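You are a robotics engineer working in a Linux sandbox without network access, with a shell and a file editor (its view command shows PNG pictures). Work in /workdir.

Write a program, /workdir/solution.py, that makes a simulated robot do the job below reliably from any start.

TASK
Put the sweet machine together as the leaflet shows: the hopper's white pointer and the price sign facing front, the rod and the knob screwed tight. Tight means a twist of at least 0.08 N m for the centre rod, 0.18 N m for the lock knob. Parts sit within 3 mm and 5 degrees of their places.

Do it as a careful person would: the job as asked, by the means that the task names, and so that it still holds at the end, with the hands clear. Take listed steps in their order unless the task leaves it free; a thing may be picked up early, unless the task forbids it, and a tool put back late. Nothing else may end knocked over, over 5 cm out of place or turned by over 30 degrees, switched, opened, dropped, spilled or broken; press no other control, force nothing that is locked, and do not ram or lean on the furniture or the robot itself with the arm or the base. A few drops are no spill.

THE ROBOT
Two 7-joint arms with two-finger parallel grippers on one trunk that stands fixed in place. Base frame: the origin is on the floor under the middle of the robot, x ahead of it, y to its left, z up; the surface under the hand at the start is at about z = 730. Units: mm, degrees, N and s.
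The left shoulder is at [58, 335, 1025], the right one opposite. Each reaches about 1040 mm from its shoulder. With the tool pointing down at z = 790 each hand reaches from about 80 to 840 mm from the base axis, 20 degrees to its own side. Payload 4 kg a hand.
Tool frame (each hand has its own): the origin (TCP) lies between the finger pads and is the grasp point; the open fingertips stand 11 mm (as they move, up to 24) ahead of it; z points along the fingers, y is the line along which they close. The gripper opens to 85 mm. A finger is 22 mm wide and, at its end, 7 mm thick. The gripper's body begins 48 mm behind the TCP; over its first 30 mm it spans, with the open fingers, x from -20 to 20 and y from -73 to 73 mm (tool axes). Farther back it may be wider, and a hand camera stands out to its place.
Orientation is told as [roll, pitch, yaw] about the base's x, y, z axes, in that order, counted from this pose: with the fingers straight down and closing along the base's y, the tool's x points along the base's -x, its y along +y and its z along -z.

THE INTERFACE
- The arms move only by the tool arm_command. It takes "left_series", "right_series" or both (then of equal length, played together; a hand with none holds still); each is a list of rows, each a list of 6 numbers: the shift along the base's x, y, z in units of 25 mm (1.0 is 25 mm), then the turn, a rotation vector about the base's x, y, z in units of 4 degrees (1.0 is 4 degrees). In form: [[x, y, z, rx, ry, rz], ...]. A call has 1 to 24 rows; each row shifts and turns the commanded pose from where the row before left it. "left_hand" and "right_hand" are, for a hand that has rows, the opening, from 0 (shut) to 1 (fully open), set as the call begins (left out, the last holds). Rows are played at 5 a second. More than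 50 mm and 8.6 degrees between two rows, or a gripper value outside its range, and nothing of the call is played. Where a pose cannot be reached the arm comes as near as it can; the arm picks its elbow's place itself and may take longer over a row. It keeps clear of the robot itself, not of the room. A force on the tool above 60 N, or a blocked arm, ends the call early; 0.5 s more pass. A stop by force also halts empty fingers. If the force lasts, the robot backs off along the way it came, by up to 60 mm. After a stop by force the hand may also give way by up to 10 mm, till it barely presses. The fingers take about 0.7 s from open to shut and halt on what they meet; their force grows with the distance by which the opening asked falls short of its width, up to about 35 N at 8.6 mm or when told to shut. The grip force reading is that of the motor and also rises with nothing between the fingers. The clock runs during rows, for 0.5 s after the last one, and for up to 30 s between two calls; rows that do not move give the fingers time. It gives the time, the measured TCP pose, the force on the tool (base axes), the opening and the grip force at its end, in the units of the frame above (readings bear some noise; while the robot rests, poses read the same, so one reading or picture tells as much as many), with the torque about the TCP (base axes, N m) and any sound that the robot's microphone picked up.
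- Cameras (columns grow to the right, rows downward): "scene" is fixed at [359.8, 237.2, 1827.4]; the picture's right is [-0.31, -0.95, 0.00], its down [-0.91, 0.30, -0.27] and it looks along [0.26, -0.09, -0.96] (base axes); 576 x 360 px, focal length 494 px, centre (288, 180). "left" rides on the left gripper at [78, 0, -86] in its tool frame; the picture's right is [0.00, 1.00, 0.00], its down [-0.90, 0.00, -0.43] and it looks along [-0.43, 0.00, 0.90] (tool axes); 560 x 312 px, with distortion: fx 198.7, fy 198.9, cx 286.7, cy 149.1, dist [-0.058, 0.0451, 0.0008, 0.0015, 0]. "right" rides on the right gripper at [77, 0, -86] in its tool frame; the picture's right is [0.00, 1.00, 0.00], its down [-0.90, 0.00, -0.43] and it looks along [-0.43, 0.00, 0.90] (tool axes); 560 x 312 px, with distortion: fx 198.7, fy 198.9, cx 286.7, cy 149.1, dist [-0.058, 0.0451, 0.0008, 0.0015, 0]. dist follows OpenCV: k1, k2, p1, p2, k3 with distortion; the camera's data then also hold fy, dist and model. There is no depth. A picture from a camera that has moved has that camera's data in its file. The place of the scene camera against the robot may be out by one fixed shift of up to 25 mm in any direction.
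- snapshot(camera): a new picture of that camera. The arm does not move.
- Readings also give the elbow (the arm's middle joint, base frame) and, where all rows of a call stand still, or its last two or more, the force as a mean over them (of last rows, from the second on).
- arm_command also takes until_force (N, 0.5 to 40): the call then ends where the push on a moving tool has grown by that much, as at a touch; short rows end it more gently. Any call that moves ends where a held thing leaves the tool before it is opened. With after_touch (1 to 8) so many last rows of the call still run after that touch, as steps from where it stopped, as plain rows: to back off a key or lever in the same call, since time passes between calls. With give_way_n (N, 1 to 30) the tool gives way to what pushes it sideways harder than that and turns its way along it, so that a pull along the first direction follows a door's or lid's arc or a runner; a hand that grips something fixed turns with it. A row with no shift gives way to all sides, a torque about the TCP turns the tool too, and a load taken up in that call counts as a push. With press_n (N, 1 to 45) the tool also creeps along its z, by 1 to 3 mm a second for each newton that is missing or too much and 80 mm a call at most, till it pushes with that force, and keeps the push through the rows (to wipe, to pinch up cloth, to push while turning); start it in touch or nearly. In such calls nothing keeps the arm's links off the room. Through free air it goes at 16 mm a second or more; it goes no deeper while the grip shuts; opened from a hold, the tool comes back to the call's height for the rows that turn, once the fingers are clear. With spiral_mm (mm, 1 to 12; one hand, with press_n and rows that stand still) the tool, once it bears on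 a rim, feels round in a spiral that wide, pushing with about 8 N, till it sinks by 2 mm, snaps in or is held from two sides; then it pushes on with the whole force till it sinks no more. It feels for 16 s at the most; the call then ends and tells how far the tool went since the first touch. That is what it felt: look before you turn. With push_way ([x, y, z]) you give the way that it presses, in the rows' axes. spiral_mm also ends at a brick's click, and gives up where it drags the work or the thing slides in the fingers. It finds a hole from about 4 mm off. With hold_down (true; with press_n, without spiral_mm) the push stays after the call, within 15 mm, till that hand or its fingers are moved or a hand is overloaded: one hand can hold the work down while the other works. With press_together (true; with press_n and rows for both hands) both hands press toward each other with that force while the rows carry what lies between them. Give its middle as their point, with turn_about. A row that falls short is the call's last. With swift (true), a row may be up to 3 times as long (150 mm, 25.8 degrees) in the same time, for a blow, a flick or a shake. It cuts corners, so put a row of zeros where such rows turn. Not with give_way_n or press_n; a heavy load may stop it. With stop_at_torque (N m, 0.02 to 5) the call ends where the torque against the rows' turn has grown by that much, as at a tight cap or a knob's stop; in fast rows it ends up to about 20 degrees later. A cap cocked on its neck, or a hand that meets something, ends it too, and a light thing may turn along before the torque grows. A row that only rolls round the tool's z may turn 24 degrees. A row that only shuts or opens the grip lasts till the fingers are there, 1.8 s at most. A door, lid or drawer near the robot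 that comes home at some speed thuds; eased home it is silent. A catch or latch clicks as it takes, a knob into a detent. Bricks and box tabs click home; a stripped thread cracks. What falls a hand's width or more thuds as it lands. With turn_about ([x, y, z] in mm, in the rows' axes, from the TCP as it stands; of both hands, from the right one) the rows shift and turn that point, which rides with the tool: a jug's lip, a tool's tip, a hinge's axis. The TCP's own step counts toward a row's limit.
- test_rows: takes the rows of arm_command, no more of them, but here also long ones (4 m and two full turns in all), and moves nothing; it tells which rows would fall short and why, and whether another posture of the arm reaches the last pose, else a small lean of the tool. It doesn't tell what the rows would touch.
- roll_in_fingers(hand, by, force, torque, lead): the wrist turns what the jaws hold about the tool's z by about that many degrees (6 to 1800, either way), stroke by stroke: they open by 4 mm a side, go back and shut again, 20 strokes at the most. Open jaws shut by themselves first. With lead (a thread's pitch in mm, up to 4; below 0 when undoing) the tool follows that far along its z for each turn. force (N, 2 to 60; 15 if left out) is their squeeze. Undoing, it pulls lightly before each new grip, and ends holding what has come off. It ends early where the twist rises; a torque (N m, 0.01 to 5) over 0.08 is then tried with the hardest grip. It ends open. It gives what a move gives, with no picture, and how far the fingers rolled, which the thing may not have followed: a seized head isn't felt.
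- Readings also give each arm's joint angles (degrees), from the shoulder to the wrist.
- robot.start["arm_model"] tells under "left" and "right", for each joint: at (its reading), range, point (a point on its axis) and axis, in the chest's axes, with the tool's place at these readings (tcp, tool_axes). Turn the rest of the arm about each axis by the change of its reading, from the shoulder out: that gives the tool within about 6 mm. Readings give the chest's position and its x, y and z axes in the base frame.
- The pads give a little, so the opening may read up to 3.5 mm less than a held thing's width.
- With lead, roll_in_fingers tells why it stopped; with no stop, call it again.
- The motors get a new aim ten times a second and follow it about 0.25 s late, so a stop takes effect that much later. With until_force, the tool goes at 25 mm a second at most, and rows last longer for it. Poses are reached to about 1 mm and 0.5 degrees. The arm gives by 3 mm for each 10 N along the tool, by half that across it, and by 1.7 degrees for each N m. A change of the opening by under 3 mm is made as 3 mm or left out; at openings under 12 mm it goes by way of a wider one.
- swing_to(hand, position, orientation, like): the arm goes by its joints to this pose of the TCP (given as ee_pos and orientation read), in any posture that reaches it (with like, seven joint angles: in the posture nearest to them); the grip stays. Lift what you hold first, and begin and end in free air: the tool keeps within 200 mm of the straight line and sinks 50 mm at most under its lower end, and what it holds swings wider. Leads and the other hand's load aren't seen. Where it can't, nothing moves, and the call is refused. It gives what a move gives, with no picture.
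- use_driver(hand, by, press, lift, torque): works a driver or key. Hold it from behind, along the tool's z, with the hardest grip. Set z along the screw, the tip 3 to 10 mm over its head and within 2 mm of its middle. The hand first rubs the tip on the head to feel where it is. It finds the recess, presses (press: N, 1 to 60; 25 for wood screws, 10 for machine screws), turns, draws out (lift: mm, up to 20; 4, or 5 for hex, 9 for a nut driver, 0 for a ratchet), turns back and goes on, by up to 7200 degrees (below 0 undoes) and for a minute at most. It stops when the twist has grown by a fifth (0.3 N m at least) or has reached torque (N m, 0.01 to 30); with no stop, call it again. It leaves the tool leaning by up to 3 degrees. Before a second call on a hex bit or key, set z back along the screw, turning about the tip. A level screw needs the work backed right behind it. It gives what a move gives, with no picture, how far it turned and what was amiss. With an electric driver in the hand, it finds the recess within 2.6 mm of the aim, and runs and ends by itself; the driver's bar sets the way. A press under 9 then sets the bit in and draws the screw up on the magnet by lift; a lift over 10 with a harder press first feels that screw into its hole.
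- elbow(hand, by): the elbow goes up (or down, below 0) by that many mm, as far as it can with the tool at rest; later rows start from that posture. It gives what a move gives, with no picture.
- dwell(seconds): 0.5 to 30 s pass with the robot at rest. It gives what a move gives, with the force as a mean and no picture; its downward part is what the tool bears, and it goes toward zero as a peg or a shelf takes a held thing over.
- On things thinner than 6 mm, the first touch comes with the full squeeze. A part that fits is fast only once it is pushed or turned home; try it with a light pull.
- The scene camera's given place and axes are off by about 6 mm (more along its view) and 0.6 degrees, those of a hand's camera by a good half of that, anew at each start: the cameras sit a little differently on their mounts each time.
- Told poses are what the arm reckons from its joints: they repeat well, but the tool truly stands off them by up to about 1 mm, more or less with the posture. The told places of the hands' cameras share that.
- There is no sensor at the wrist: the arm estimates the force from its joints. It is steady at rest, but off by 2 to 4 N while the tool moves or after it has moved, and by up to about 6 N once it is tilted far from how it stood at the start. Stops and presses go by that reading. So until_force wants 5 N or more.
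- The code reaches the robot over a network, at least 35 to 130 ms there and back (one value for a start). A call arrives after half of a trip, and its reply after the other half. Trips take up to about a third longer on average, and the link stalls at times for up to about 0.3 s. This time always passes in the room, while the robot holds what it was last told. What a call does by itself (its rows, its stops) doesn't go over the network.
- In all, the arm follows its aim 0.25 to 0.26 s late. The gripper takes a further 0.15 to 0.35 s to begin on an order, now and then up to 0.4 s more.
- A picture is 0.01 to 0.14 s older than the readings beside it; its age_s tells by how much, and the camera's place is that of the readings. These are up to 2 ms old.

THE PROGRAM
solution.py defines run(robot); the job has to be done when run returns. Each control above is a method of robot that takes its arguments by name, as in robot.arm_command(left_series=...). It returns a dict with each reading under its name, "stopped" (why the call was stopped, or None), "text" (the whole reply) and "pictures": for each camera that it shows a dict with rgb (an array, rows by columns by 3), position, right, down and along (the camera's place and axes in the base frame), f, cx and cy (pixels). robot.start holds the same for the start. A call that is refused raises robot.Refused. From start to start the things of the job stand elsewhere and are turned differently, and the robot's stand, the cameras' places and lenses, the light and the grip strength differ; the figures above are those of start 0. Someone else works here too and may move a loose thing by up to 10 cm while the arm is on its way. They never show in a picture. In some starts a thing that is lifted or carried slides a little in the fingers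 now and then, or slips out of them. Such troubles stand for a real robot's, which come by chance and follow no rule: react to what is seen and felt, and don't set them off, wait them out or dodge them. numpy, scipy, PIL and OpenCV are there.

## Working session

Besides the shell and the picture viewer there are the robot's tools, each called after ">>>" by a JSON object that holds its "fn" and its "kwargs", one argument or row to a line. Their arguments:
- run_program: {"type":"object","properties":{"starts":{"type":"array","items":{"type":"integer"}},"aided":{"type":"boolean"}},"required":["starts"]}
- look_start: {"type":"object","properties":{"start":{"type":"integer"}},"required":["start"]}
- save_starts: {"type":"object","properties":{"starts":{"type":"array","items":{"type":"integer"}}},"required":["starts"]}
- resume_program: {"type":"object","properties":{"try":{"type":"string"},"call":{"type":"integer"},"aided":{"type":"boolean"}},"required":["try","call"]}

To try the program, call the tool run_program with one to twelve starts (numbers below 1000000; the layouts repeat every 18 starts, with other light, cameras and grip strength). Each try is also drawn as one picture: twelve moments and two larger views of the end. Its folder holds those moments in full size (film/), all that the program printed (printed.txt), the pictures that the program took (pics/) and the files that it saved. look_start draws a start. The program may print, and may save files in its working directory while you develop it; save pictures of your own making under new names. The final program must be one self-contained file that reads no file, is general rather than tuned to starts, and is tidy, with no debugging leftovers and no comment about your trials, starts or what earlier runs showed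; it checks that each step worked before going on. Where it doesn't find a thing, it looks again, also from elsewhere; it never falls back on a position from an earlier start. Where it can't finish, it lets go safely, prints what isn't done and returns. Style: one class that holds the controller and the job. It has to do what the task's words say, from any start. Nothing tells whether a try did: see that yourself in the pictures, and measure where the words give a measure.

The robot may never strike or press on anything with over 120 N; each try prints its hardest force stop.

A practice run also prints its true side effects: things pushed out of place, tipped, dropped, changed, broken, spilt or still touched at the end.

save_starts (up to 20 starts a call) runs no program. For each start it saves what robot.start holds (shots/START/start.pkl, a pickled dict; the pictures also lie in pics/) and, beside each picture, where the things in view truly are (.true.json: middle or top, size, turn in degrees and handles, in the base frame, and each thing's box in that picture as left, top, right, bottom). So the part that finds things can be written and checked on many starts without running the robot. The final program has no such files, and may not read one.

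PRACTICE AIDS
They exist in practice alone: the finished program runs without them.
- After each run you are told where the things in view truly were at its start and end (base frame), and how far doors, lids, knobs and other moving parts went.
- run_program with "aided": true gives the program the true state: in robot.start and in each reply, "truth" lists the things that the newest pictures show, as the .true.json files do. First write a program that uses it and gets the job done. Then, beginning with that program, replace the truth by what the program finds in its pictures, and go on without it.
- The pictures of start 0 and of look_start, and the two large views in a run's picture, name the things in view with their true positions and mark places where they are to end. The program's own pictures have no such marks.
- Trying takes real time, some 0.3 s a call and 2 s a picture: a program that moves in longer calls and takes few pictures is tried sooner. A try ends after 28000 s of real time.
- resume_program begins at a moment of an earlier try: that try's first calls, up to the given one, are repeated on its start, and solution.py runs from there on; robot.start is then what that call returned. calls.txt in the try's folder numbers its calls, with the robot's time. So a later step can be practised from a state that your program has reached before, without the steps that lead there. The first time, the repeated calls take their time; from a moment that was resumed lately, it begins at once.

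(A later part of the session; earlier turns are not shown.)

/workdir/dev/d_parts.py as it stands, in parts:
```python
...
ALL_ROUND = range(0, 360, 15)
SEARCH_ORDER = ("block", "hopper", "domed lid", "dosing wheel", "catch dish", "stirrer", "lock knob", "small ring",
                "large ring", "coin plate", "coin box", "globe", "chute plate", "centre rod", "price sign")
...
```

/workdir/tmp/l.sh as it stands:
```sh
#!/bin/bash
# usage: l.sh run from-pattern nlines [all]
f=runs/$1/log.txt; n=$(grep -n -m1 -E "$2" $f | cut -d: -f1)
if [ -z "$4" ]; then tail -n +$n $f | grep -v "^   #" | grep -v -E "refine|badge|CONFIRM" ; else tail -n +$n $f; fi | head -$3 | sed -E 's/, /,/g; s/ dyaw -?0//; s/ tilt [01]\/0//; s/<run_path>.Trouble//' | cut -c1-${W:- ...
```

```bash
cd /workdir; echo LID; W=150 tmp/l.sh 024_start23 "PLAN domed lid" 44 | grep -E "LOWER|MEASURE|CHECK" | sed -E 's/domed lid//; s/ F \[.*//; s/step.*err/err/; s/ +/ /g' | cut -c1-140; for r in 27 38; do echo RING $r; W=220 tmp/l.sh 024_start$r "PLAN small ring" 30 | grep -E "(LOWER|MEASURE|CHECK) small" | sed -E 's/small ring//; s/ F \[.*//; s/step.*err/err/; s/ +/ /g' | cut -c1-150; done
```

```text
LID
 MEASURE 0.58 err [0.4,0.4,0.9] | seen off [1.3,1.1,54.0,0.0,0.1,74.3] TRUE off [0.4,-1.0,53.0] yaw 170 
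 LOWER left 32.6 tried [0.0,0.0,32.6,-0.1,0.2,75.0]
 LOWER left 4.1 tried [1.6,1.5,4.1,-0.3,-0.0,74.8]
 MEASURE 0.56 err [0.8,0.0,1.1] | seen off [0.0,0.3,7.3,-0.1,0.3,75.5] TRUE off [-0.6,-1.0,6.0] yaw 171 t
 LOWER left 5.7 tried [0.7,1.8,5.7,-0.0,-0.3,74.7]
 LOWER left 5.8 tried [0.2,1.3,5.8,-0.0,-0.3,75.0]
 LOWER left 6.1 tried [-0.1,0.3,6.1,0.0,0.1,75.1]
 LOWER left 6.0 tried [-1.5,-0.5,6.0,-0.0,-0.4,74.8]
 LOWER left 6.2 tried [-1.0,0.7,6.2,0.2,0.1,75.2]
 MEASURE 0.62 err [0.3,0.1,0.8] | seen off [-0.3,-0.1,7.5,0.6,-0.3,76.0] TRUE off [-0.7,1.0,7.0] yaw 179 til
 LOWER left 5.7 tried [0.6,0.2,5.7,-0.1,0.0,75.0]
 LOWER left 5.2 tried [-0.9,-1.1,5.1,0.3,0.2,75.1]
 LOWER left 6.0 tried [0.6,-0.1,6.0,-0.3,-0.0,74.7]
 LOWER left 5.5 tried [0.6,0.1,5.5,-0.3,-0.0,75.1]
 LOWER left 5.9 tried [0.6,0.3,5.8,-0.1,0.3,74.8]
 MEASURE 0.50 err [0.8,0.1,0.8] | seen off [0.8,1.0,10.1,-0.1,0.6,74.6] TRUE off [0.3,1.0,9.0] yaw 179 t
 LOWER left 5.9 tried [-0.0,0.9,5.9,-0.2,0.0,75.1]
 LOWER left 6.3 tried [1.1,1.4,6.3,-0.0,-0.3,74.8]
 LOWER left 6.4 tried [0.8,1.6,6.3,0.1,0.4,75.1]
 LOWER left 6.1 tried [1.1,1.8,6.1,0.0,0.2,74.9]
 LOWER left 7.9 tried [0.7,2.0,7.9,0.0,-0.5,74.9]
 MEASURE 0.64 err [0.2,0.3,0.8] | seen off [0.5,-0.1,10.6,0.1,0.1,75.3] TRUE off [0.3,1.0,10.0] yaw 179 t
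 LOWER left 6.7 tried [1.1,0.0,6.7,-0.5,-0.1,74.7]
 LOWER left 5.7 tried [0.9,0.3,5.8,-0.3,-0.2,74.7]
 LOWER left 4.3 tried [0.3,0.0,4.3,-0.4,0.1,74.8]
 LOWER left 5.7 tried [1.1,0.7,5.8,-0.0,-0.1,74.9]
RING 27
 MEASURE 0.61 err [-0.7,-1.8,1.4] tilt 0/1 | seen off [-2.5,-1.9,61.2,-0.4,0.2,-30.7] TRUE off [-2.7,-2.0,60.0] yaw 96 tilt 1
 LOWER left 12.8 tried [0.1,1.4,13.0,0.4,0.0,-29.7]
 LOWER left 12.9 tried [0.6,-0.1,12.9,-0.0,0.1,-29.7]
 MEASURE 0.64 err [-0.8,-1.8,0.5] | seen off [0.2,-0.1,16.0,0.1,0.1,-29.7] TRUE off [0.4,-0.2,16.0] yaw 96 tilt 0
 LOWER left 12.7 tried [-0.2,1.4,12.9,-0.1,-0.4,-30.2]
 LOWER left 12.9 tried [-0.0,-0.0,12.9,-0.0,0.1,-30.3]
 LOWER left 12.7 tried [-1.3,1.1,12.9,0.4,0.1,-30.2]
 LOWER left 13.0 tried [1.4,-0.6,13.1,-0.1,-0.2,-30.1]
 LOWER left 12.8 tried [-0.5,2.0,12.8,-0.2,-0.2,-30.1]
 MEASURE 0.62 err [-0.7,-1.5,0.8] tilt 1/1 | seen off [-1.0,1.9,16.1,0.7,-0.2,-29.9] TRUE off [-0.5,1.8,16.0] yaw 96 tilt 1
 LOWER left 12.9 tried [1.3,0.9,13.2,0.3,-0.2,-29.9]
 LOWER left 6.1 tried [0.7,-1.4,6.0,-0.2,-0.0,-30.4]
 MEASURE 0.64 err [-0.9,-1.4,0.9] tilt 0/1 | seen off [0.8,-1.1,6.0,0.1,-0.0,-30.6] TRUE off [1.3,-1.3,6.0] yaw 96 tilt 1
RING 38
 MEASURE 0.60 err [0.7,1.1,1.1] | seen off [-0.3,-0.2,61.8,-0.2,-0.4,-59.5] TRUE off [0.6,-0.3,61.0] yaw -175 tilt 0
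 LOWER left 12.5 tried [0.1,0.2,12.6,0.2,-0.0,-60.0]
 LOWER left 12.5 tried [0.7,1.0,12.6,0.2,-0.0,-60.0]
 MEASURE 0.61 err [0.7,1.2,1.0] | seen off [1.0,0.6,16.0,0.1,-0.2,-60.0] TRUE off [1.6,0.6,15.0] yaw -176 tilt 0
 LOWER left 12.8 tried [-1.3,-0.6,12.7,0.1,-0.3,-60.0]
 LOWER left 12.8 tried [-1.0,0.8,12.9,-0.0,0.1,-60.0]
 LOWER left 12.7 tried [1.5,0.4,13.0,0.1,0.4,-59.9]
 LOWER left 12.6 tried [-0.5,-0.9,12.5,-0.1,-0.2,-60.0]
 LOWER left 12.9 tried [1.4,1.2,12.7,-0.2,-0.2,-60.0]
 MEASURE 0.60 err [-0.1,-0.5,0.5] | seen off [1.4,1.9,15.6,0.7,0.0,-60.2] TRUE off [1.6,0.6,15.0] yaw -176 tilt 0
 LOWER left 11.8 tried [-0.1,1.1,11.8,0.0,0.0,-60.2]
 LOWER left 6.6 tried [0.5,-0.5,6.6,-0.0,-0.1,-60.2]
 MEASURE 0.63 err [1.1,0.1,-0.1] | seen off [0.5,-0.5,6.9,0.1,-0.0,-60.0] TRUE off [1.5,-1.4,7.0] yaw -176 tilt 0
```

```bash
cd /workdir; ls; wc -l dev/*.py; cat tmp/sv.py
```

```text
dev
dev_bak2
dev_bak3
dev_bak4
pics
runs
shots
solution.py
start0
tmp
   244 dev/a_geom.py
   264 dev/b2_search.py
   166 dev/b_vision.py
   100 dev/bundle.py
    29 dev/bundle2.py
    30 dev/c_grip.py
    12 dev/crop.py
   232 dev/d_parts.py
    21 dev/e1.py
    24 dev/e2.py
    12 dev/e3.py
    38 dev/e4.py
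    18 dev/e5.py
   315 dev/e_plan.py
   861 dev/g_ctl.py
    29 dev/kin.py
    44 dev/lib0.py
    45 dev/lib1.py
    21 dev/mont.py
    83 dev/shapefit.py
    82 dev/tools.py
    85 dev/x_dev.py
    40 dev/x_drop.py
   132 dev/x_phys.py
     5 dev/x_run.py
    24 dev/x_wind.py
  2956 total
"""survey replay for some things: sv.py "names" RUNGLOB..."""
import sys,glob,os; sys.path.insert(0,'dev'); import tools; tools.full(); from tools import *
P,B=bodies_all()
for d in sorted(x for g in sys.argv[2:] for x in glob.glob('runs/'+g)):
    run=os.path.basename(d); S=shots(run); T={}
    ids=[i for i,s in enumerate(S[:14]) if s['tag'].startswith(('survey','scan<survey'))]
    k=next((i for i,s in enumerate(S) if s['tag'].startswith('take')),None)
    if k is None: continue
    for s in S[:k]: T.update({t['name']:t for t in s['truth'] or []})
    a=revive(S[k])[0]; a.ghosts=[]; V=[revive(S[i])[1] for i in ids]
    for v,i in zip(V,ids): v.camera=a.cameras[S[i]['cam']]
    sheets=[lay_out(v,WORKTOP,3.0) for v in V]; out=[]
    for name in sys.argv[1].split(','):
        f=a.candidates(name,sheets); c=T[name]['centre']; good=[norm(apply(p,B[name].middle)-c)<12 for _,p in f]
        out.append(f"{name[:6]} {max([s for (s,_),g in zip(f,good) if g],default=0):.2f}/{max([s for (s,_),g in zip(f,good) if not g],default=0):.2f}")
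    if os.environ.get("V"): print([(round(float(s),2),np.int32(apply(p,B[name].middle)-c).tolist(),round(float(p[2,2]),1)) for s,p in f[:5]])
    print(run[:3],run[9:],*out,flush=True)
```

```bash
cd /workdir; cat dev/a_geom.py dev/b_vision.py
```

```text
"""Assembles the sweet machine of the leaflet with two arms and their hand cameras.

Lengths are in mm, angles in degrees. A pose is a 4 x 4 matrix.
"""
import contextlib
import functools
import itertools
from types import SimpleNamespace as Record

import cv2
import numpy as np
from scipy.ndimage import gaussian_filter
from scipy.spatial.distance import cdist
from scipy.spatial.transform import Rotation

# ---------------------------------------------------------------- poses

UP = np.array([0.0, 0.0, 1.0])
TABLE = 730.0


def shift(x=0.0, y=0.0, z=0.0):
    pose = np.eye(4)
    pose[:3, 3] = x, y, z
    return pose


def turn(axis, angle):
    i, j = {"x": (1, 2), "y": (2, 0), "z": (0, 1)}[axis]
    c, s = np.cos(np.radians(angle)), np.sin(np.radians(angle))
    pose = np.eye(4)
    pose[i, i], pose[i, j], pose[j, i], pose[j, j] = c, -s, s, c
    return pose


def about(point, angle):
    """A turn about the upright line through the point."""
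    return shift(*point) @ turn("z", angle) @ shift(*-point)


def twist(step):
    """The pose of a shift and a rotation vector."""
    pose = shift(*step[:3])
    pose[:3, :3] = cv2.Rodrigues(np.radians(np.asarray(step[3:6], float)))[0]
    return pose


def inverse(pose):
    back = np.eye(4)
    back[:3, :3] = pose[:3, :3].T
    back[:3, 3] = -pose[:3, :3].T @ pose[:3, 3]
    return back


def apply(pose, points):
    return np.asarray(points, float) @ pose[:3, :3].T + pose[:3, 3]


def difference(start, end):
    """Shift and rotation vector, in the outer axes, from one pose to another."""
    rotation = Rotation.from_matrix(end[:3, :3] @ start[:3, :3].T)
    return np.r_[end[:3, 3] - start[:3, 3], rotation.as_rotvec(degrees=True)]


def heading(vector):
    return np.degrees(np.arctan2(vector[1], vector[0]))


def upright(pose):
    """The pose, set straight on the table."""
    return shift(*pose[:2, 3], TABLE) @ turn("z", heading(pose[:2, 0]))


def wrap(angle, period=360.0):
    return (angle + period / 2) % period - period / 2


def norm(vector):
    return np.linalg.norm(vector, axis=-1)


def unit(vector):
    vector = np.asarray(vector, float)
    return vector / np.maximum(norm(vector), 1e-9)[..., None]


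DOWN = turn("y", 180)

# ---------------------------------------------------------------- shapes


def segment(start, end, spacing=2.0):
    """Points on a straight edge, and the edge's direction at each."""
    span = np.subtract(end, start)
    count = max(1, round(norm(span) / spacing))
    return start + np.outer((np.arange(count) + 0.5) / count, span), np.tile(unit(span), (count, 1))


def circle(radius, z, axis=(0.0, 0.0), count=None):
    angles = np.linspace(0, 2 * np.pi, count or max(12, round(np.pi * radius)), endpoint=False)
    c, s = np.cos(angles), np.sin(angles)
    return np.c_[axis[0] + radius * c, axis[1] + radius * s, z + 0 * c], np.c_[-s, c, 0 * c]


def joined(edges):
    return tuple(np.vstack([np.zeros((0, 3)), *(edge[k] for edge in edges)]) for k in (0, 1))


def half_planes(outline):
    outline = np.array(outline, float)
    sides = np.roll(outline, -1, 0) - outline
    normals = unit(sides[:, ::-1] * [1, -1])
    offsets = (normals * outline).sum(1)
    sign = np.sign(offsets - normals @ outline.mean(0))
    return outline, normals * sign[:, None], offsets * sign


def prism(outline, low, high, frame=np.eye(4)):
    """A convex outline in x and y, drawn out along z."""
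    outline, normals, offsets = half_planes(outline)
    normals = np.vstack([np.c_[normals, np.zeros(len(normals))], UP, -UP]) @ frame[:3, :3].T
    offsets = np.r_[offsets, high, -low] + normals @ frame[:3, 3]
    foot, top = (apply(frame, np.c_[outline, np.full(len(outline), z)]) for z in (low, high))
    lines = [*zip(foot, np.roll(foot, 1, 0)), *zip(top, np.roll(top, 1, 0)), *zip(foot, top)]
    return Record(axis=None, normals=normals, offsets=offsets, lines=lines, corners=np.vstack([foot, top]),
                  pieces=[np.vstack([foot, top])])


def box(x0, x1, y0, y1, z0, z1, frame=np.eye(4)):
    return prism([(x0, y0), (x1, y0), (x1, y1), (x0, y1)], min(z0, z1), max(z0, z1), frame)


def lathe(outline, axis=(0.0, 0.0)):
    """A convex outline in radius and z, turned about an upright axis."""
    outline, normals, offsets = half_planes(outline)
    outer = (outline[:, 0] > 0) | (np.roll(outline[:, 0], -1) > 0)
    rims = np.array([circle(radius, z, axis, 16)[0] for radius, z in outline])
    sectors = [rims[:, [k - 1, k]] for k in range(16)] if outline[:, 0].min() > 25 else [rims]
    return Record(axis=np.array(axis, float), outline=outline, sides=normals, normals=normals[outer],
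                  offsets=offsets[outer], corners=rims.reshape(-1, 3), pieces=[piece.reshape(-1, 3) for piece in sectors])


def tube(inner, outer, low, high, axis=(0.0, 0.0)):
    return lathe([(inner, low), (outer, low), (outer, high), (inner, high)], axis)


def distance(solids, points):
    """How far the points lie outside the solids at least; below 0 inside."""
    flat = np.asarray(points, np.float32).reshape(-1, 3).T
    nearest = np.full(flat.shape[1], np.inf, np.float32)
    for solid in solids:
        place = flat
        if solid.axis is not None:
            place = np.stack([np.hypot(flat[0] - solid.axis[0], flat[1] - solid.axis[1]), flat[2]])
        np.minimum(nearest, (solid.normals @ place - solid.offsets[:, None]).max(0), out=nearest)
    return nearest.reshape(np.shape(points)[:-1])


def edges_of(solids, spacing):
    """Points on the outer edges of the united solids, and the edges' directions."""
    edges = []
    for solid in solids:
        if solid.axis is None:
            edges += [segment(a, b, spacing) for a, b in solid.lines]
        else:
            edges += [circle(radius, z, solid.axis, max(12, round(2 * np.pi * radius / spacing)))
                      for radius, z in solid.outline if radius > 0]
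    points, tangents = joined(edges)
    across = unit(np.cross(tangents, np.where(np.abs(tangents[:, 2:]) > 0.9, [1.0, 0, 0], UP)))
    angles = np.radians(np.arange(16) * 22.5 + 11)[:, None, None]
    around = points + 0.3 * (np.cos(angles) * across + np.sin(angles) * np.cross(tangents, across))
    outer = (distance(solids, around) < 0).sum(0) <= 6
    return points[outer], tangents[outer]


def contours_of(body, eye):
    """Points where a sight line grazes the round faces, and the contours' directions."""
    edges = []
    if body.belly:
        centre, radii = body.belly
        far = (eye - centre) / radii
        across = unit(np.cross(far, UP))
        plane = np.array([across, np.cross(unit(far), across), UP])
        ring, tangents = circle(np.sqrt(max(1 - 1 / (far @ far), 0)), 0, count=150)
        points = centre + (far / (far @ far) + ring @ plane) * radii
        near = distance(body.solids, points) < 1.5
        return points[near], unit(tangents @ plane * radii)[near]
    for solid in body.solids:
        if solid.axis is None:
            continue
        offset = eye[:2] - solid.axis
        for a, b, normal in zip(solid.outline, np.roll(solid.outline, -1, 0), solid.sides):
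            if normal[0] < 0.3:
                continue
            cosine = (a[0] - normal[1] / normal[0] * (eye[2] - a[1])) / max(norm(offset), 1e-6)
            for side in (-1, 1) if abs(cosine) < 0.95 else ():
                frame = shift(*solid.axis) @ turn("z", heading(offset) + side * np.degrees(np.arccos(cosine)))
                edges.append(segment(*apply(frame, [(a[0], 0, a[1]), (b[0], 0, b[1])])))
    return joined(edges)


def shape(solids, tint="grey", marks=(), spacing=2.0, seen=None, belly=None, clarity=1.0):
    """A body. marks are further edges that show on it, seen the solids that can hide something from a camera.

    belly is the centre and the radii of an ellipsoid that gives the body's contour; clarity tells how well
    its edges stand out.
    """
    corners = np.vstack([solid.corners for solid in solids])
    points, tangents = joined([edges_of(solids, spacing), *marks])
    low, high = corners.min(0), corners.max(0)
    return Record(solids=solids, seen=seen or solids, tint=tint, points=points, tangents=tangents, belly=belly,
                  clarity=clarity, corners=corners, low=low, high=high, middle=(low + high) / 2)


def clearance(body, pose, other, where, enough=20.0):
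    """The gap between two bodies, up to enough."""
    gap = enough
    for a, b, between in ((body, other, inverse(where) @ pose), (other, body, inverse(pose) @ where)):
        points = apply(between, a.points)
        points = points[((points > b.low - gap) & (points < b.high + gap)).all(1)]
        if len(points):
            gap = min(gap, distance(b.solids, points).min())
    return gap


def hidden(body, pose, points, eye, margin=-0.15):
    """Which of the points the body hides from the eye."""
    back = inverse(pose)
    points, eye = apply(back, points), apply(back, eye)
    ways = unit(eye - points) + 1e-9
    pad = max(margin, 0.0)
    a, b = (body.low - pad - points) / ways, (body.high + pad - points) / ways
    enter = np.maximum(np.minimum(a, b).max(1), 0.5)
    leave = np.minimum(np.maximum(a, b).min(1), norm(eye - points))
    covered = np.zeros(len(points), bool)
    active = np.flatnonzero(enter < leave)
    while len(active):
        gap = distance(body.seen, points[active] + ways[active] * enter[active, None]) - margin
        covered[active] = gap < 0
        enter[active] += np.maximum(gap, 1.2)
        active = active[(gap >= 0) & (enter[active] < leave[active])]
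    return covered


# ---------------------------------------------------------------- seeing


def make_view(picture, camera, tool, opening):
    """A hand's picture with its told camera pose; camera holds the mount's correction."""
    axes = np.column_stack([picture["right"], picture["down"], picture["along"]])
    told = shift(*picture["position"])
    told[:3, :3] = Rotation.from_matrix(axes).as_matrix()
    smooth = cv2.GaussianBlur(np.float32(picture["rgb"]), (0, 0), 0.6)
    grain = np.median(norm(cv2.Sobel(np.sqrt(smooth + 4), cv2.CV_32F, 1, 0, scale=2)))
    green = np.maximum(smooth[..., 1] - smooth[..., ::2].max(-1), 0)
    green = cv2.merge([cv2.morphologyEx(green, cv2.MORPH_CLOSE, np.ones((7, 7))) + 60] * 3)
    return Record(told=told, camera=camera, smooth=smooth, green=green, grain=grain,
                  focal=np.array([picture["f"], picture.get("fy", picture["f"])]),
                  centre=np.array([picture["cx"], picture["cy"]]) - 0.5,
                  lens=np.array(picture.get("dist", np.zeros(5)), float), tool=tool,
                  gripper=gripper_shape(round(opening)))


def eye_of(view):
    return view.told @ twist(view.camera.error)


def project(view, points):
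    local = apply(inverse(eye_of(view)), points)
    depth = np.maximum(local[..., 2], 1e-3)
    x, y = np.clip(local[..., 0] / depth, -3, 3), np.clip(local[..., 1] / depth, -3, 3)
    k1, k2, p1, p2, k3 = view.lens
    r2 = x * x + y * y
    radial = 1 + r2 * (k1 + r2 * (k2 + r2 * k3))
    u = x * radial + 2 * p1 * x * y + p2 * (r2 + 2 * x * x)
    v = y * radial + p1 * (r2 + 2 * y * y) + 2 * p2 * x * y
    return np.stack([u, v], -1) * view.focal * (1 + view.camera.error[6] / 100) + view.centre


def in_frame(view, pixels, border=3):
    rows, columns = view.smooth.shape[:2]
    return ((pixels >= border) & (pixels < [columns - 1 - border, rows - 1 - border])).all(-1)


def sample(image, pixels):
    pixels = np.asarray(pixels, np.float32)
    if pixels.ndim == 2:
        return sample(image, pixels[:, None])[:, 0]
    return cv2.remap(image, pixels, None, cv2.INTER_LINEAR, borderMode=cv2.BORDER_REPLICATE)


def in_sight(view, points, body, pose, blockers):
    """The numbers of those points on the body that the view shows."""
    keep = np.flatnonzero(in_frame(view, project(view, points)))
    covers = [(body, pose, -0.15), (view.gripper, view.tool, 1.5)] + [(other, where, 0.3) for other, where in blockers]
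    for other, where, margin in covers:
        if len(keep):
            keep = keep[~hidden(other, where, points[keep], eye_of(view)[:3, 3], margin)]
    return keep


def visible_edges(view, body, pose, blockers=()):
    """The body's edge points and directions, in its own frame, that the view can show."""
    eye = apply(inverse(pose), eye_of(view)[:3, 3])
    points, tangents = joined([(body.points, body.tangents), contours_of(body, eye)])
    keep = np.flatnonzero(np.abs((unit(points - eye) * tangents).sum(1)) < 0.96)
    keep = keep[in_sight(view, apply(pose, points[keep]), body, pose, blockers)]
    return points[keep], tangents[keep]


def badge_shown(views, part, pose, blockers):
    """Above 0 if the part's badge stands out from all beside it at this pose; below 0 if an upright part lacks it."""
    lines, lacking = apply(pose, part.badge.lines), -0.08 * (abs(pose[2, 2]) > 0.95)
    total, weight = 0.0, 0.3
    for view in views:
        sights = [in_sight(view, line, part.body, pose, blockers) for line in lines]
        shown = functools.reduce(np.intersect1d, sights[:3])
        if len(shown) < 4:
            continue
        sights[:3] = [shown] * 3
        pixels = [project(view, line[sight]) for line, sight in zip(lines, sights) if len(sight) >= 4]
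        along, across = unit(pixels[0][-1] - pixels[0][0]), (pixels[2] - pixels[1]).mean(0)
        ridges = []
        for nudge in (-0.2, -0.1, 0, 0.1, 0.2):
            light = np.array([sample(view.smooth, line + nudge * across)[:, 0].mean() + 5 for line in pixels])
            ridges.append((part.badge.sign * np.log(light[0] / light[1:])).min())
        trust = np.clip((abs(across @ (along[::-1] * [1, -1])) - 2) / 4, 0, 1) * len(shown) / lines.shape[1]
        total, weight = total + trust * np.clip(max(ridges) - 0.08, lacking, 0.2), weight + trust
    return total / weight


def likeliest_twin(shown):
    """The first of the twins, unless another clearly shows the badge, or the only other one is left to have it."""
    best = np.argmax(shown)
    lacking = len(shown) == 2 and shown[0] < -0.025 < shown[1]
    return best if lacking or shown[best] > max(shown[0], 0) + 0.055 else 0


def edge_profiles(view, body, pose, points, tangents, reach):
    """Where the body's edge points fall in the view, their normals there and the contrast along these.

    The green sign is looked for by its colour alone, since its print has edges too.
    """
    pixels = project(view, apply(pose, points))
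    along = project(view, apply(pose, points + tangents * 0.5)) - pixels
    length, along = np.minimum(norm(along), 1.0), unit(along)
    normals = along[:, ::-1] * [1, -1]
    steps = np.arange(-reach - 0.5, reach + 0.51, 0.5)
    lines = pixels[:, None] + steps[:, None] * normals[:, None]
    image = view.green if body.tint == "green" else view.smooth
    colours = sum(sample(image, lines + side * along[:, None]) for side in (-1, 0, 1)) / 3
    contrast = norm(colours[:, 2:] - colours[:, :-2]) * 8 / np.sqrt(colours.mean((1, 2)) + 4)[:, None]
    return pixels, normals, steps[1:-1], contrast / (view.grain + 0.5), length


def nearest_edges(steps, contrast, spread):
    """For each profile the offset to its likeliest edge, and how far that can be trusted."""
    left, middle, right = contrast[:, :-2], contrast[:, 1:-1], contrast[:, 2:]
    peak = (middle > left) & (middle >= right)
    offsets = steps[1:-1] + 0.25 * (right - left) / np.where(peak, 2 * middle - left - right, np.inf)
    strength = np.clip((middle - 0.9) / 3, 0, 1) * (middle / (contrast.max(1, keepdims=True) + 1e-6)) ** 0.7
    chance = peak * strength * np.exp(-0.5 * (offsets / spread) ** 2)
    total = chance.sum(1)
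    return (chance * offsets).sum(1) / (total + 1e-9), np.minimum(total, 1.0)


def edges_met(view, body, pose, blockers):
    """How much of the body's edges the view shows at this pose, and how much it could."""
    points, tangents = visible_edges(view, body, pose, blockers)
    if not len(points):
        return 0.0, 0.0
    _, _, steps, contrast, length = edge_profiles(view, body, pose, points, tangents, 2)
    return nearest_edges(steps, contrast, 0.8)[1] @ length, length.sum()


def fit(sightings, place, prior, spreads, doubtful=False):
    """Moves bodies, and cameras if wanted, till their edges meet those in the views.

    sightings lists (view, body, blockers). place(x) gives a pose for each of them and may set camera errors;
    prior is how far each x is expected to lie from 0. Gives x and the share of the edges met, which with
    doubtful is marked down where few edges are in sight.
    """
    prior = np.asarray(prior, float)
    x, shown = np.zeros(len(prior)), None
    for number, spread in enumerate(spreads):
        poses = place(x)
        if number % 3 == 0:
            shown = [visible_edges(view, body, pose, blockers)
                     for (view, body, blockers), pose in zip(sightings, poses)]
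        used = [i for i, (points, _) in enumerate(shown) if len(points)]
        if not used:
            return x, 0.0
        found = []
        for i in used:
            pixels, normals, steps, contrast, length = edge_profiles(
                *sightings[i][:2], poses[i], *shown[i], np.ceil(2.5 * spread))
            offsets, trust = nearest_edges(steps, contrast, spread)
            found.append((pixels, normals, offsets, trust, length, trust * length * 40 / (trust @ length + 40)))
        pixels, normals, offsets, trust, length, weights = (np.concatenate(column) for column in zip(*found))
        slopes = []
        for nudge in np.eye(len(x)) * 0.02:
            moved = place(x + nudge)
            there = np.vstack([project(sightings[i][0], apply(moved[i], shown[i][0])) for i in used])
            slopes.append(((there - pixels) * normals).sum(1) / 0.02)
        weighted = np.array(slopes) * weights
        normal = weighted @ np.transpose(slopes) + np.diag(prior ** -2)
        x = x + np.linalg.solve(normal, weighted @ offsets - x / prior ** 2) * (1.4 if spread > 1 else 1.1)
    place(x)
    few = 0.04 * len(sightings[0][1].points)
    return x, float(trust @ length / (length.sum() + few * doubtful))
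```

```bash
cd /workdir; cat dev/b2_search.py dev/c_grip.py
```

```text
# ---------------------------------------------------------------- searching the table

WORKTOP = np.array([[150.0, -750.0], [1140.0, 750.0]])
RESTING = (5, 5, 0.5, 0.6, 0.6, 7)
PERCHED = (5, 5, 3, 4, 4, 7)
HUES = ("red", "yellow", "blue", "green")


def tint_of(colours, tint, valid):
    """How well each colour agrees with the tint, given that most of the valid ones are the table's grey.

    A shady thing is grey, but looks dark as long as it stands.
    """
    grey = np.median(colours[valid], 0) + 1
    balance = np.median(colours[valid] / (colours[valid].mean(-1, keepdims=True) + 1), 0) + 1e-3
    r, g, b = np.moveaxis(colours / balance / (colours.max(-1, keepdims=True) + 15), -1, 0)
    hues = [r - np.maximum(g, b), np.minimum(r, g) - b, (b - r) * 0.6, g - np.maximum(r, b)]
    if tint in HUES:
        return np.clip((hues[HUES.index(tint)] - 0.05) / 0.13, 0, 1)
    plain = np.clip((0.24 - np.max(hues, 0)) / 0.1, 0, 1)
    light = np.where(valid, colours.mean(-1), grey.mean())
    ratio = (light + 1) / (cv2.medianBlur(light.astype(np.uint8), 51) + 1.0)
    shades = dict(dark=(0.85 - ratio) / 0.2, shady=(0.85 - ratio) / 0.2,
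                  white=np.maximum(ratio - 1, light / 255 - 0.85) / 0.12)
    return plain * np.clip(shades.get(tint, 1.0), 0, 1)


def shadow(sheet, solids, pose):
    """The cells of the sheet that the solids cover, as seen from its camera."""
    mask = np.zeros(sheet.size[::-1], np.uint8)
    for corners in (piece for solid in solids for piece in solid.pieces):
        rays = apply(pose, corners) - sheet.eye
        cells = (sheet.eye + rays * (TABLE - sheet.eye[2]) / np.minimum(rays[:, 2:], -5))[:, :2] - sheet.corner
        cv2.fillConvexPoly(mask, cv2.convexHull(np.int32(cells / sheet.cell * 8)), 1, shift=3)
    return mask


def lay_out(view, area, cell):
    """A sheet: the view laid on the table's plane, with its edges' directions as doubled angles."""
    size = tuple(np.int32((area[1] - area[0]) / cell))
    sheet = Record(view=view, eye=eye_of(view)[:3, 3], corner=area[0] + cell / 2, cell=cell, size=size)
    steps = [low + (np.arange(2 * count) + 0.5) * cell / 2 for low, count in zip(area[0], size)]
    places = np.stack(np.meshgrid(*steps, [TABLE]), -1)[:, :, 0]
    pixels = np.array([np.float32(project(view, row)) for row in np.array_split(places.reshape(-1, 3), 4)])
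    pixels = pixels.reshape(*places.shape[:2], 2)
    colours = sample(view.smooth, pixels)
    dx, dy = (cv2.Sobel(np.sqrt(colours + 4), cv2.CV_32F, k, 1 - k, scale=2) for k in (1, 0))
    energy = (dx * dx + dy * dy).sum(2)
    edges = np.dstack([(dy * dy - dx * dx).sum(2), -(2 * dx * dy).sum(2)]) / (energy + (2 * view.grain + 1) ** 2)[..., None]
    sheet.edges, sheet.clutter, sheet.colours = (cv2.resize(image, size, interpolation=cv2.INTER_AREA)
                                                 for image in (edges, np.float32(energy > 120), colours))
    steepness = -unit(places[::2, ::2] - sheet.eye)[..., 2]
    free = ~widened(shadow(sheet, view.gripper.seen, view.tool), 3)
    sheet.weight = np.float32(np.clip((steepness - 0.5) / 0.3, 0, 1) * in_frame(view, pixels[::2, ::2]) * free)
    return sheet


def layer(sheets, evidence, height, pad):
    """The sheets' mean evidence for a level plane at that height, with a border of pad cells."""
    total = 0.0
    for sheet, image in zip(sheets, evidence):
        scale = max((sheet.eye[2] - height) / (sheet.eye[2] - TABLE), 0.01)
        foot = (sheet.eye[:2] - sheet.corner) / sheet.cell
        total = total + cv2.warpAffine(image, np.c_[np.eye(2) * scale, foot * (1 - scale) + pad],
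                                       np.add(sheet.size, 2 * pad))
    return [np.ascontiguousarray(total[..., k] / (total[..., 3] + 0.4)) for k in range(3)]


def template(body, rest):
    """Level edges of the resting body, weighted by how often they show from above, and points within it."""
    points, tangents = apply(rest, body.points), body.tangents @ rest[:3, :3].T
    usable = np.flatnonzero((np.abs(tangents[:, 2]) < 0.92) & (points[:, 2] < TABLE + 175))
    eyes = [(0, 0), (200, 0), (-200, 0), (0, 200), (0, -200)]
    weights = np.mean([~hidden(body, rest, points[usable], [*eye, TABLE + 430]) for eye in eyes], 0) ** 2
    chosen = usable[np.searchsorted(np.cumsum(weights), (np.arange(60) + 0.5) / 60 * weights.sum())]
    inside = np.random.default_rng(0).uniform(body.low, body.high, (4000, 3))
    inside = apply(rest, inside[distance(body.solids, inside) < 0])
    return points[chosen], tangents[chosen], inside[inside[:, 2] < points[chosen, 2].max()][:20]


def proposals(sheets, evidence, body, rests, period):
    """Poses at which the body's edges and tint match the sheets best, the best first."""
    cell, (columns, rows) = sheets[0].cell, sheets[0].size
    found = []
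    for rest in rests:
        points, tangents, inside = template(body, rest)
        radius = norm(np.vstack([points, inside])[:, :2]).max()
        layers, pad = {}, int(radius / cell) + 2
        span = period if abs(rest[2, 2]) > 0.99 else 360

        def shifted(point, channel):
            column, row, level = np.int32(np.round((point - TABLE * UP) / [cell, cell, 1.7 * cell])) + [pad, pad, 0]
            if level not in layers:
                layers[level] = layer(sheets, evidence, TABLE + level * 1.7 * cell, pad)
            return layers[level][channel][row:row + rows, column:column + columns]

        for angle in np.linspace(0, span, int(np.ceil(np.radians(span) * radius / cell / 1.7)), endpoint=False):
            turned = turn("z", angle)
            tinted = np.mean([shifted(point, 2) for point in apply(turned, inside)], 0)
            met = np.zeros_like(tinted)
            for point, tangent in zip(apply(turned, points), apply(turned, tangents)):
                doubled = 2 * np.radians(heading(tangent))
                for channel, share in enumerate((np.cos(doubled), np.sin(doubled))):
                    cv2.scaleAdd(shifted(point, channel), share / len(points), met, met)
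            score = met * (0.25 + tinted)
            for _ in range(2):
                _, best, _, peak = cv2.minMaxLoc(score)
                found.append((best, shift(*(sheets[0].corner + np.multiply(peak, cell))) @ turned @ rest))
                cv2.circle(score, peak, 5, 0, -1)
    kept = []
    for score, pose in sorted(found, key=lambda pair: -pair[0]):
        changes = [difference(other @ shift(*body.middle), pose @ shift(*body.middle)) for other in kept]
        near = [change for change in changes if norm(change[:3]) < 25]
        if len(near) < 5 and all(norm(change[:3]) > 10 or norm(change[3:]) > 20 for change in near):
            kept.append(pose)
        if len(kept) == 14 or score < 0.4 * max(found, key=lambda pair: pair[0])[0]:
            break
    return kept


def moved(pose, body, step):
    """The pose, shifted and turned about the body's middle, in the outer axes."""
    middle = apply(pose, body.middle)
    return shift(*middle) @ twist(step) @ shift(*-middle) @ pose


def nearest_views(views, body, pose):
    middle = apply(pose, body.middle)
    views = [view for view in views if in_frame(view, project(view, middle), -2 * body.high[0] / 3)]
    return sorted(views, key=lambda view: norm(view.told[:3, 3] - middle))[:5]


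def refine(views, body, pose, blockers, prior, spreads=(3, 2, 1.5, 1, 1, 0.8), doubtful=False):
    """The pose that fits the nearest views best, and the share of the body's edges that they show there."""
    views = nearest_views(views, body, pose)
    step, share = fit([(view, body, blockers) for view in views],
                      lambda step: [moved(pose, body, step)] * len(views), prior, spreads, doubtful)
    return moved(pose, body, step), share


def widened(mask, cells):
    return cv2.dilate(mask, np.ones((2 * cells + 1, 2 * cells + 1))) > 0


def lying(body, tilted, height=0.0):
    """The tilted body, with its middle over the origin and its lowest corner that high over the table."""
    pose = tilted @ shift(*-body.middle)
    return shift(z=TABLE + 0.3 + height - apply(pose, body.corners)[:, 2].min()) @ pose


def perches(body, rests):
    """The rests, raised onto something or leaning on it."""
    ways = [("x", 0, 9), ("x", 0, 18)] + [(axis, side * angle, height) for axis in "xy" for side in (-1, 1)
                                          for angle, height in ((12, 0), (12, 12), (26, 0), (48, 0))]
    return [lying(body, turn(axis, angle) @ shift(*-rest[:3, 3]) @ rest, height)
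            for rest in rests for axis, angle, height in ways]


def alike(pose, other):
    """Whether two poses have the same side up at the same height."""
    return norm((pose[2] - other[2]) * [1, 1, 1, 0.03]) < 0.1


def showing_through(views, body, pose, known):
    """The share of the known bodies' edges that show although the body would hide them at this pose."""
    met, count = 0.0, 25
    for (other, where), view in itertools.product(known, views):
        if room([(body, shift(z=30) @ pose), (body, shift(z=15) @ pose)], [(other, where)], 35.0) < 35:
            points, tangents = visible_edges(view, other, where)
            behind = hidden(body, pose, apply(where, points), eye_of(view)[:3, 3])
            if behind.any():
                _, _, steps, contrast, _ = edge_profiles(view, other, where, points[behind], tangents[behind], 3)
                met, count = met + nearest_edges(steps, contrast, 1.0)[1].sum(), count + behind.sum()
    return met / count


def running_on(views, body, pose, known):
    """The share of the body's edges that show one length farther on as well, as the table's edge would."""
    size = body.high - body.low
    tallies = np.array([[edges_met(view, body, pose @ shift(*way * size * (size == size.max())), known) for view in views]
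                        for way in (-1, 1)]).sum(1)
    return (tallies[:, 0] / (tallies[:, 1] + 10)).max()


def search(sheets, thing, known, guesses, lost):
    """The likeliest poses of the thing, each with a score up to 1, leaving out what the known bodies explain.

    guesses are (weight, pose, prior). A thing that was lost at a point may lie on any side, and near there on something else.
    """
    body, views, whole, unexplained = thing.body, [sheet.view for sheet in sheets], [], []
    for sheet in sheets:
        tinted = tint_of(sheet.colours, "grey" if lost is not None and body.tint == "shady" else body.tint, sheet.weight > 0)
        whole.append(np.float32(np.dstack([sheet.edges, tinted, np.ones_like(tinted)]) * sheet.weight[..., None]))
        covered = sum(shadow(sheet, other.solids, pose) for other, pose in known) + np.zeros_like(tinted)
        unexplained.append(whole[-1] * ~widened(covered, 1)[..., None])

    def rated(weight, guess, evidence, prior):
        pose, share = refine(views, body, guess, known, prior, doubtful=True)
        within, around, area = np.zeros(4), np.array([0, 0, 1.0]), 1
        for sheet, image, rest in zip(sheets, evidence, unexplained):
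            mask = shadow(sheet, body.solids, pose)
            band = widened(mask, int(20 / sheet.cell)) & ~widened(mask, 2)
            within += image[mask > 0].sum(0)
            around += rest[band, 3] @ sheet.clutter[band], *rest[band, 2:].sum(0)
            area = max(area, mask.sum())
        clutter, spill, _ = around / around[2]
        plain = np.clip(1.15 - 2.5 * clutter, 0.4, 1) * np.clip(1.1 - 2 * spill * (body.tint in HUES), 0.3, 1)
        shown = min(0.4 + 0.5 * within[3] / area, 1)
        tinted = 0.2 + 0.8 * within[2] / (within[3] + 1)
        solid = 1.0 if room([(body, pose)], known, 0.0) > -3 else 0.5
        score = weight * share / body.clarity * plain * shown * tinted * solid
        if score > 0.2:
            near = nearest_views(views, body, pose)
            score *= np.clip(1.3 - 1.3 * showing_through(near, body, pose, known), 0.4, 1)
            if thing.slim and pose[2, 2] < 0.9:
                score *= np.clip(1.5 - running_on(near, body, pose, known) / share, 0.4, 1)
        if prior is PERCHED:
            score *= np.exp(-(norm((apply(pose, body.middle) - lost)[:2]) / 300) ** 4)
        return score, pose

    def tried(weight, rests, evidence, prior):
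        return [rated(weight, guess, evidence, prior) for guess in proposals(sheets, evidence, body, rests, thing.period)]

    found = [rated(weight, guess, whole, prior) for weight, guess, prior in guesses]
    found += tried(1.0, thing.rests, unexplained, RESTING)
    if lost is not None:
        found += tried(0.95, thing.tumbles, unexplained, RESTING)
        if max(score for score, _ in found) < 0.55 and np.max(sheets[0].size) < 200:
            found += tried(0.88, perches(body, thing.rests + thing.tumbles), whole, PERCHED)
    return found


def convincing(thing, found):
    """Whether the best candidate is good and has no rival that lies or stands otherwise."""
    def same(pose):
        for twin in thing.badge.twins if thing.badge else [np.eye(4)]:
            change = difference(*(there @ shift(*thing.body.middle) for there in (found[0][1] @ twin, pose)))
            if norm(change[:3]) < 8 and norm([*change[3:5], wrap(change[5], thing.period)]) < 12:
                return True
        return False

    return bool(found) and found[0][0] > 0.47 and all(same(pose) for score, pose in found if score > 0.85 * found[0][0])


def fit_part(sightings, frames, pose, pivot, prior, starts, gripped=True):
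    """The pose that fits best, and its share: near the given one, unless one of the starts leads to a clearly better.

    starts are steps about the pivot. frames take a pose from the first view's reckoning to that of each view.
    A gripped part slides more readily than it swings.
    """
    fits, tallies, doubts = [], [], []
    for start, spread, doubt in [(0, np.minimum(prior, 1), 0)] + [(start, prior, 0.05) for start in starts]:
        def place(step):
            return [frame @ pivot @ twist(step + start) @ inverse(pivot) @ pose for frame in frames]

        step, share = fit(sightings, place, spread, (4, 3, 2, 1.5, 1, 1, 0.8, 0.8))
        fits.append((place(step)[0], share))
        tallies.append([edges_met(view, body, there, cover) for (view, body, cover), there in zip(sightings, place(step))])
        doubts.append(doubt + gripped * min(abs((step + start)[0]) + norm((step + start)[3:]), 15) / 100)
    met, total = np.moveaxis(tallies, -1, 0)
    weights = 1 / (total.max(0) + 40)
    return fits[np.argmax((met - 0.2 * total) @ weights / (total.max(0) @ weights + 1e-9) - doubts)]


# ---------------------------------------------------------------- the gripper

CAMERA = np.array([77.5, 0.0, -86.0])
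SIGHT = unit([-0.31, 0.0, 0.95])
LIMB = shape([tube(0, 75, -30, 350)], spacing=15.0)


def fingertip(opening):
    """How far the fingertips stand ahead of the TCP."""
    return np.sqrt(57.5 ** 2 - (opening / 2 - 5.7) ** 2) - 33.0


@functools.lru_cache(maxsize=None)
def gripper_shape(opening):
    half, tip = opening / 2, fingertip(opening)
    knuckle = np.array([62.0, -87.0]) + (1 - opening / 85) * np.array([-6.0, 23.5])
    solids = [box(-20, 20, -22, 22, -100, -60), box(-30, 30, -38, 38, -100, -74), tube(0, 47, -360, -92),
              box(20, 95, -22, 22, -112, -70), box(30, 92, -46, 46, -172, -140), box(-67, -30, -25, 25, -127, -83)]
    for side in (-1, 1):
        plane = np.array([[0, 0, side, 0], [side, 0, 0, 0], [0, 1, 0, 0], [0, 0, 0, 1.0]])
        solids += [
            prism([(half, tip), (half + 7.5, tip), (half + 8.5, tip - 38), (half, tip - 38)], -11, 11, plane),
            prism([(half + 1, tip - 37), (half + 14, tip - 34), (half + 32, tip - 47), (half + 32, tip - 57),
                   (half + 1, tip - 51)], -14, 14, plane),
            prism([(half + 32, tip - 49), (half + 19, tip - 53), knuckle + [-30, -6], knuckle + [7, -5],
                   knuckle + [7, 3]], -14, 14, plane),
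            prism([(half + 1, tip - 41), (half + 14, tip - 43), (21, -80), (6, -75)], -20, 20, plane)]
    return shape(solids, spacing=5.0, seen=solids[:2] + solids[6:])
```

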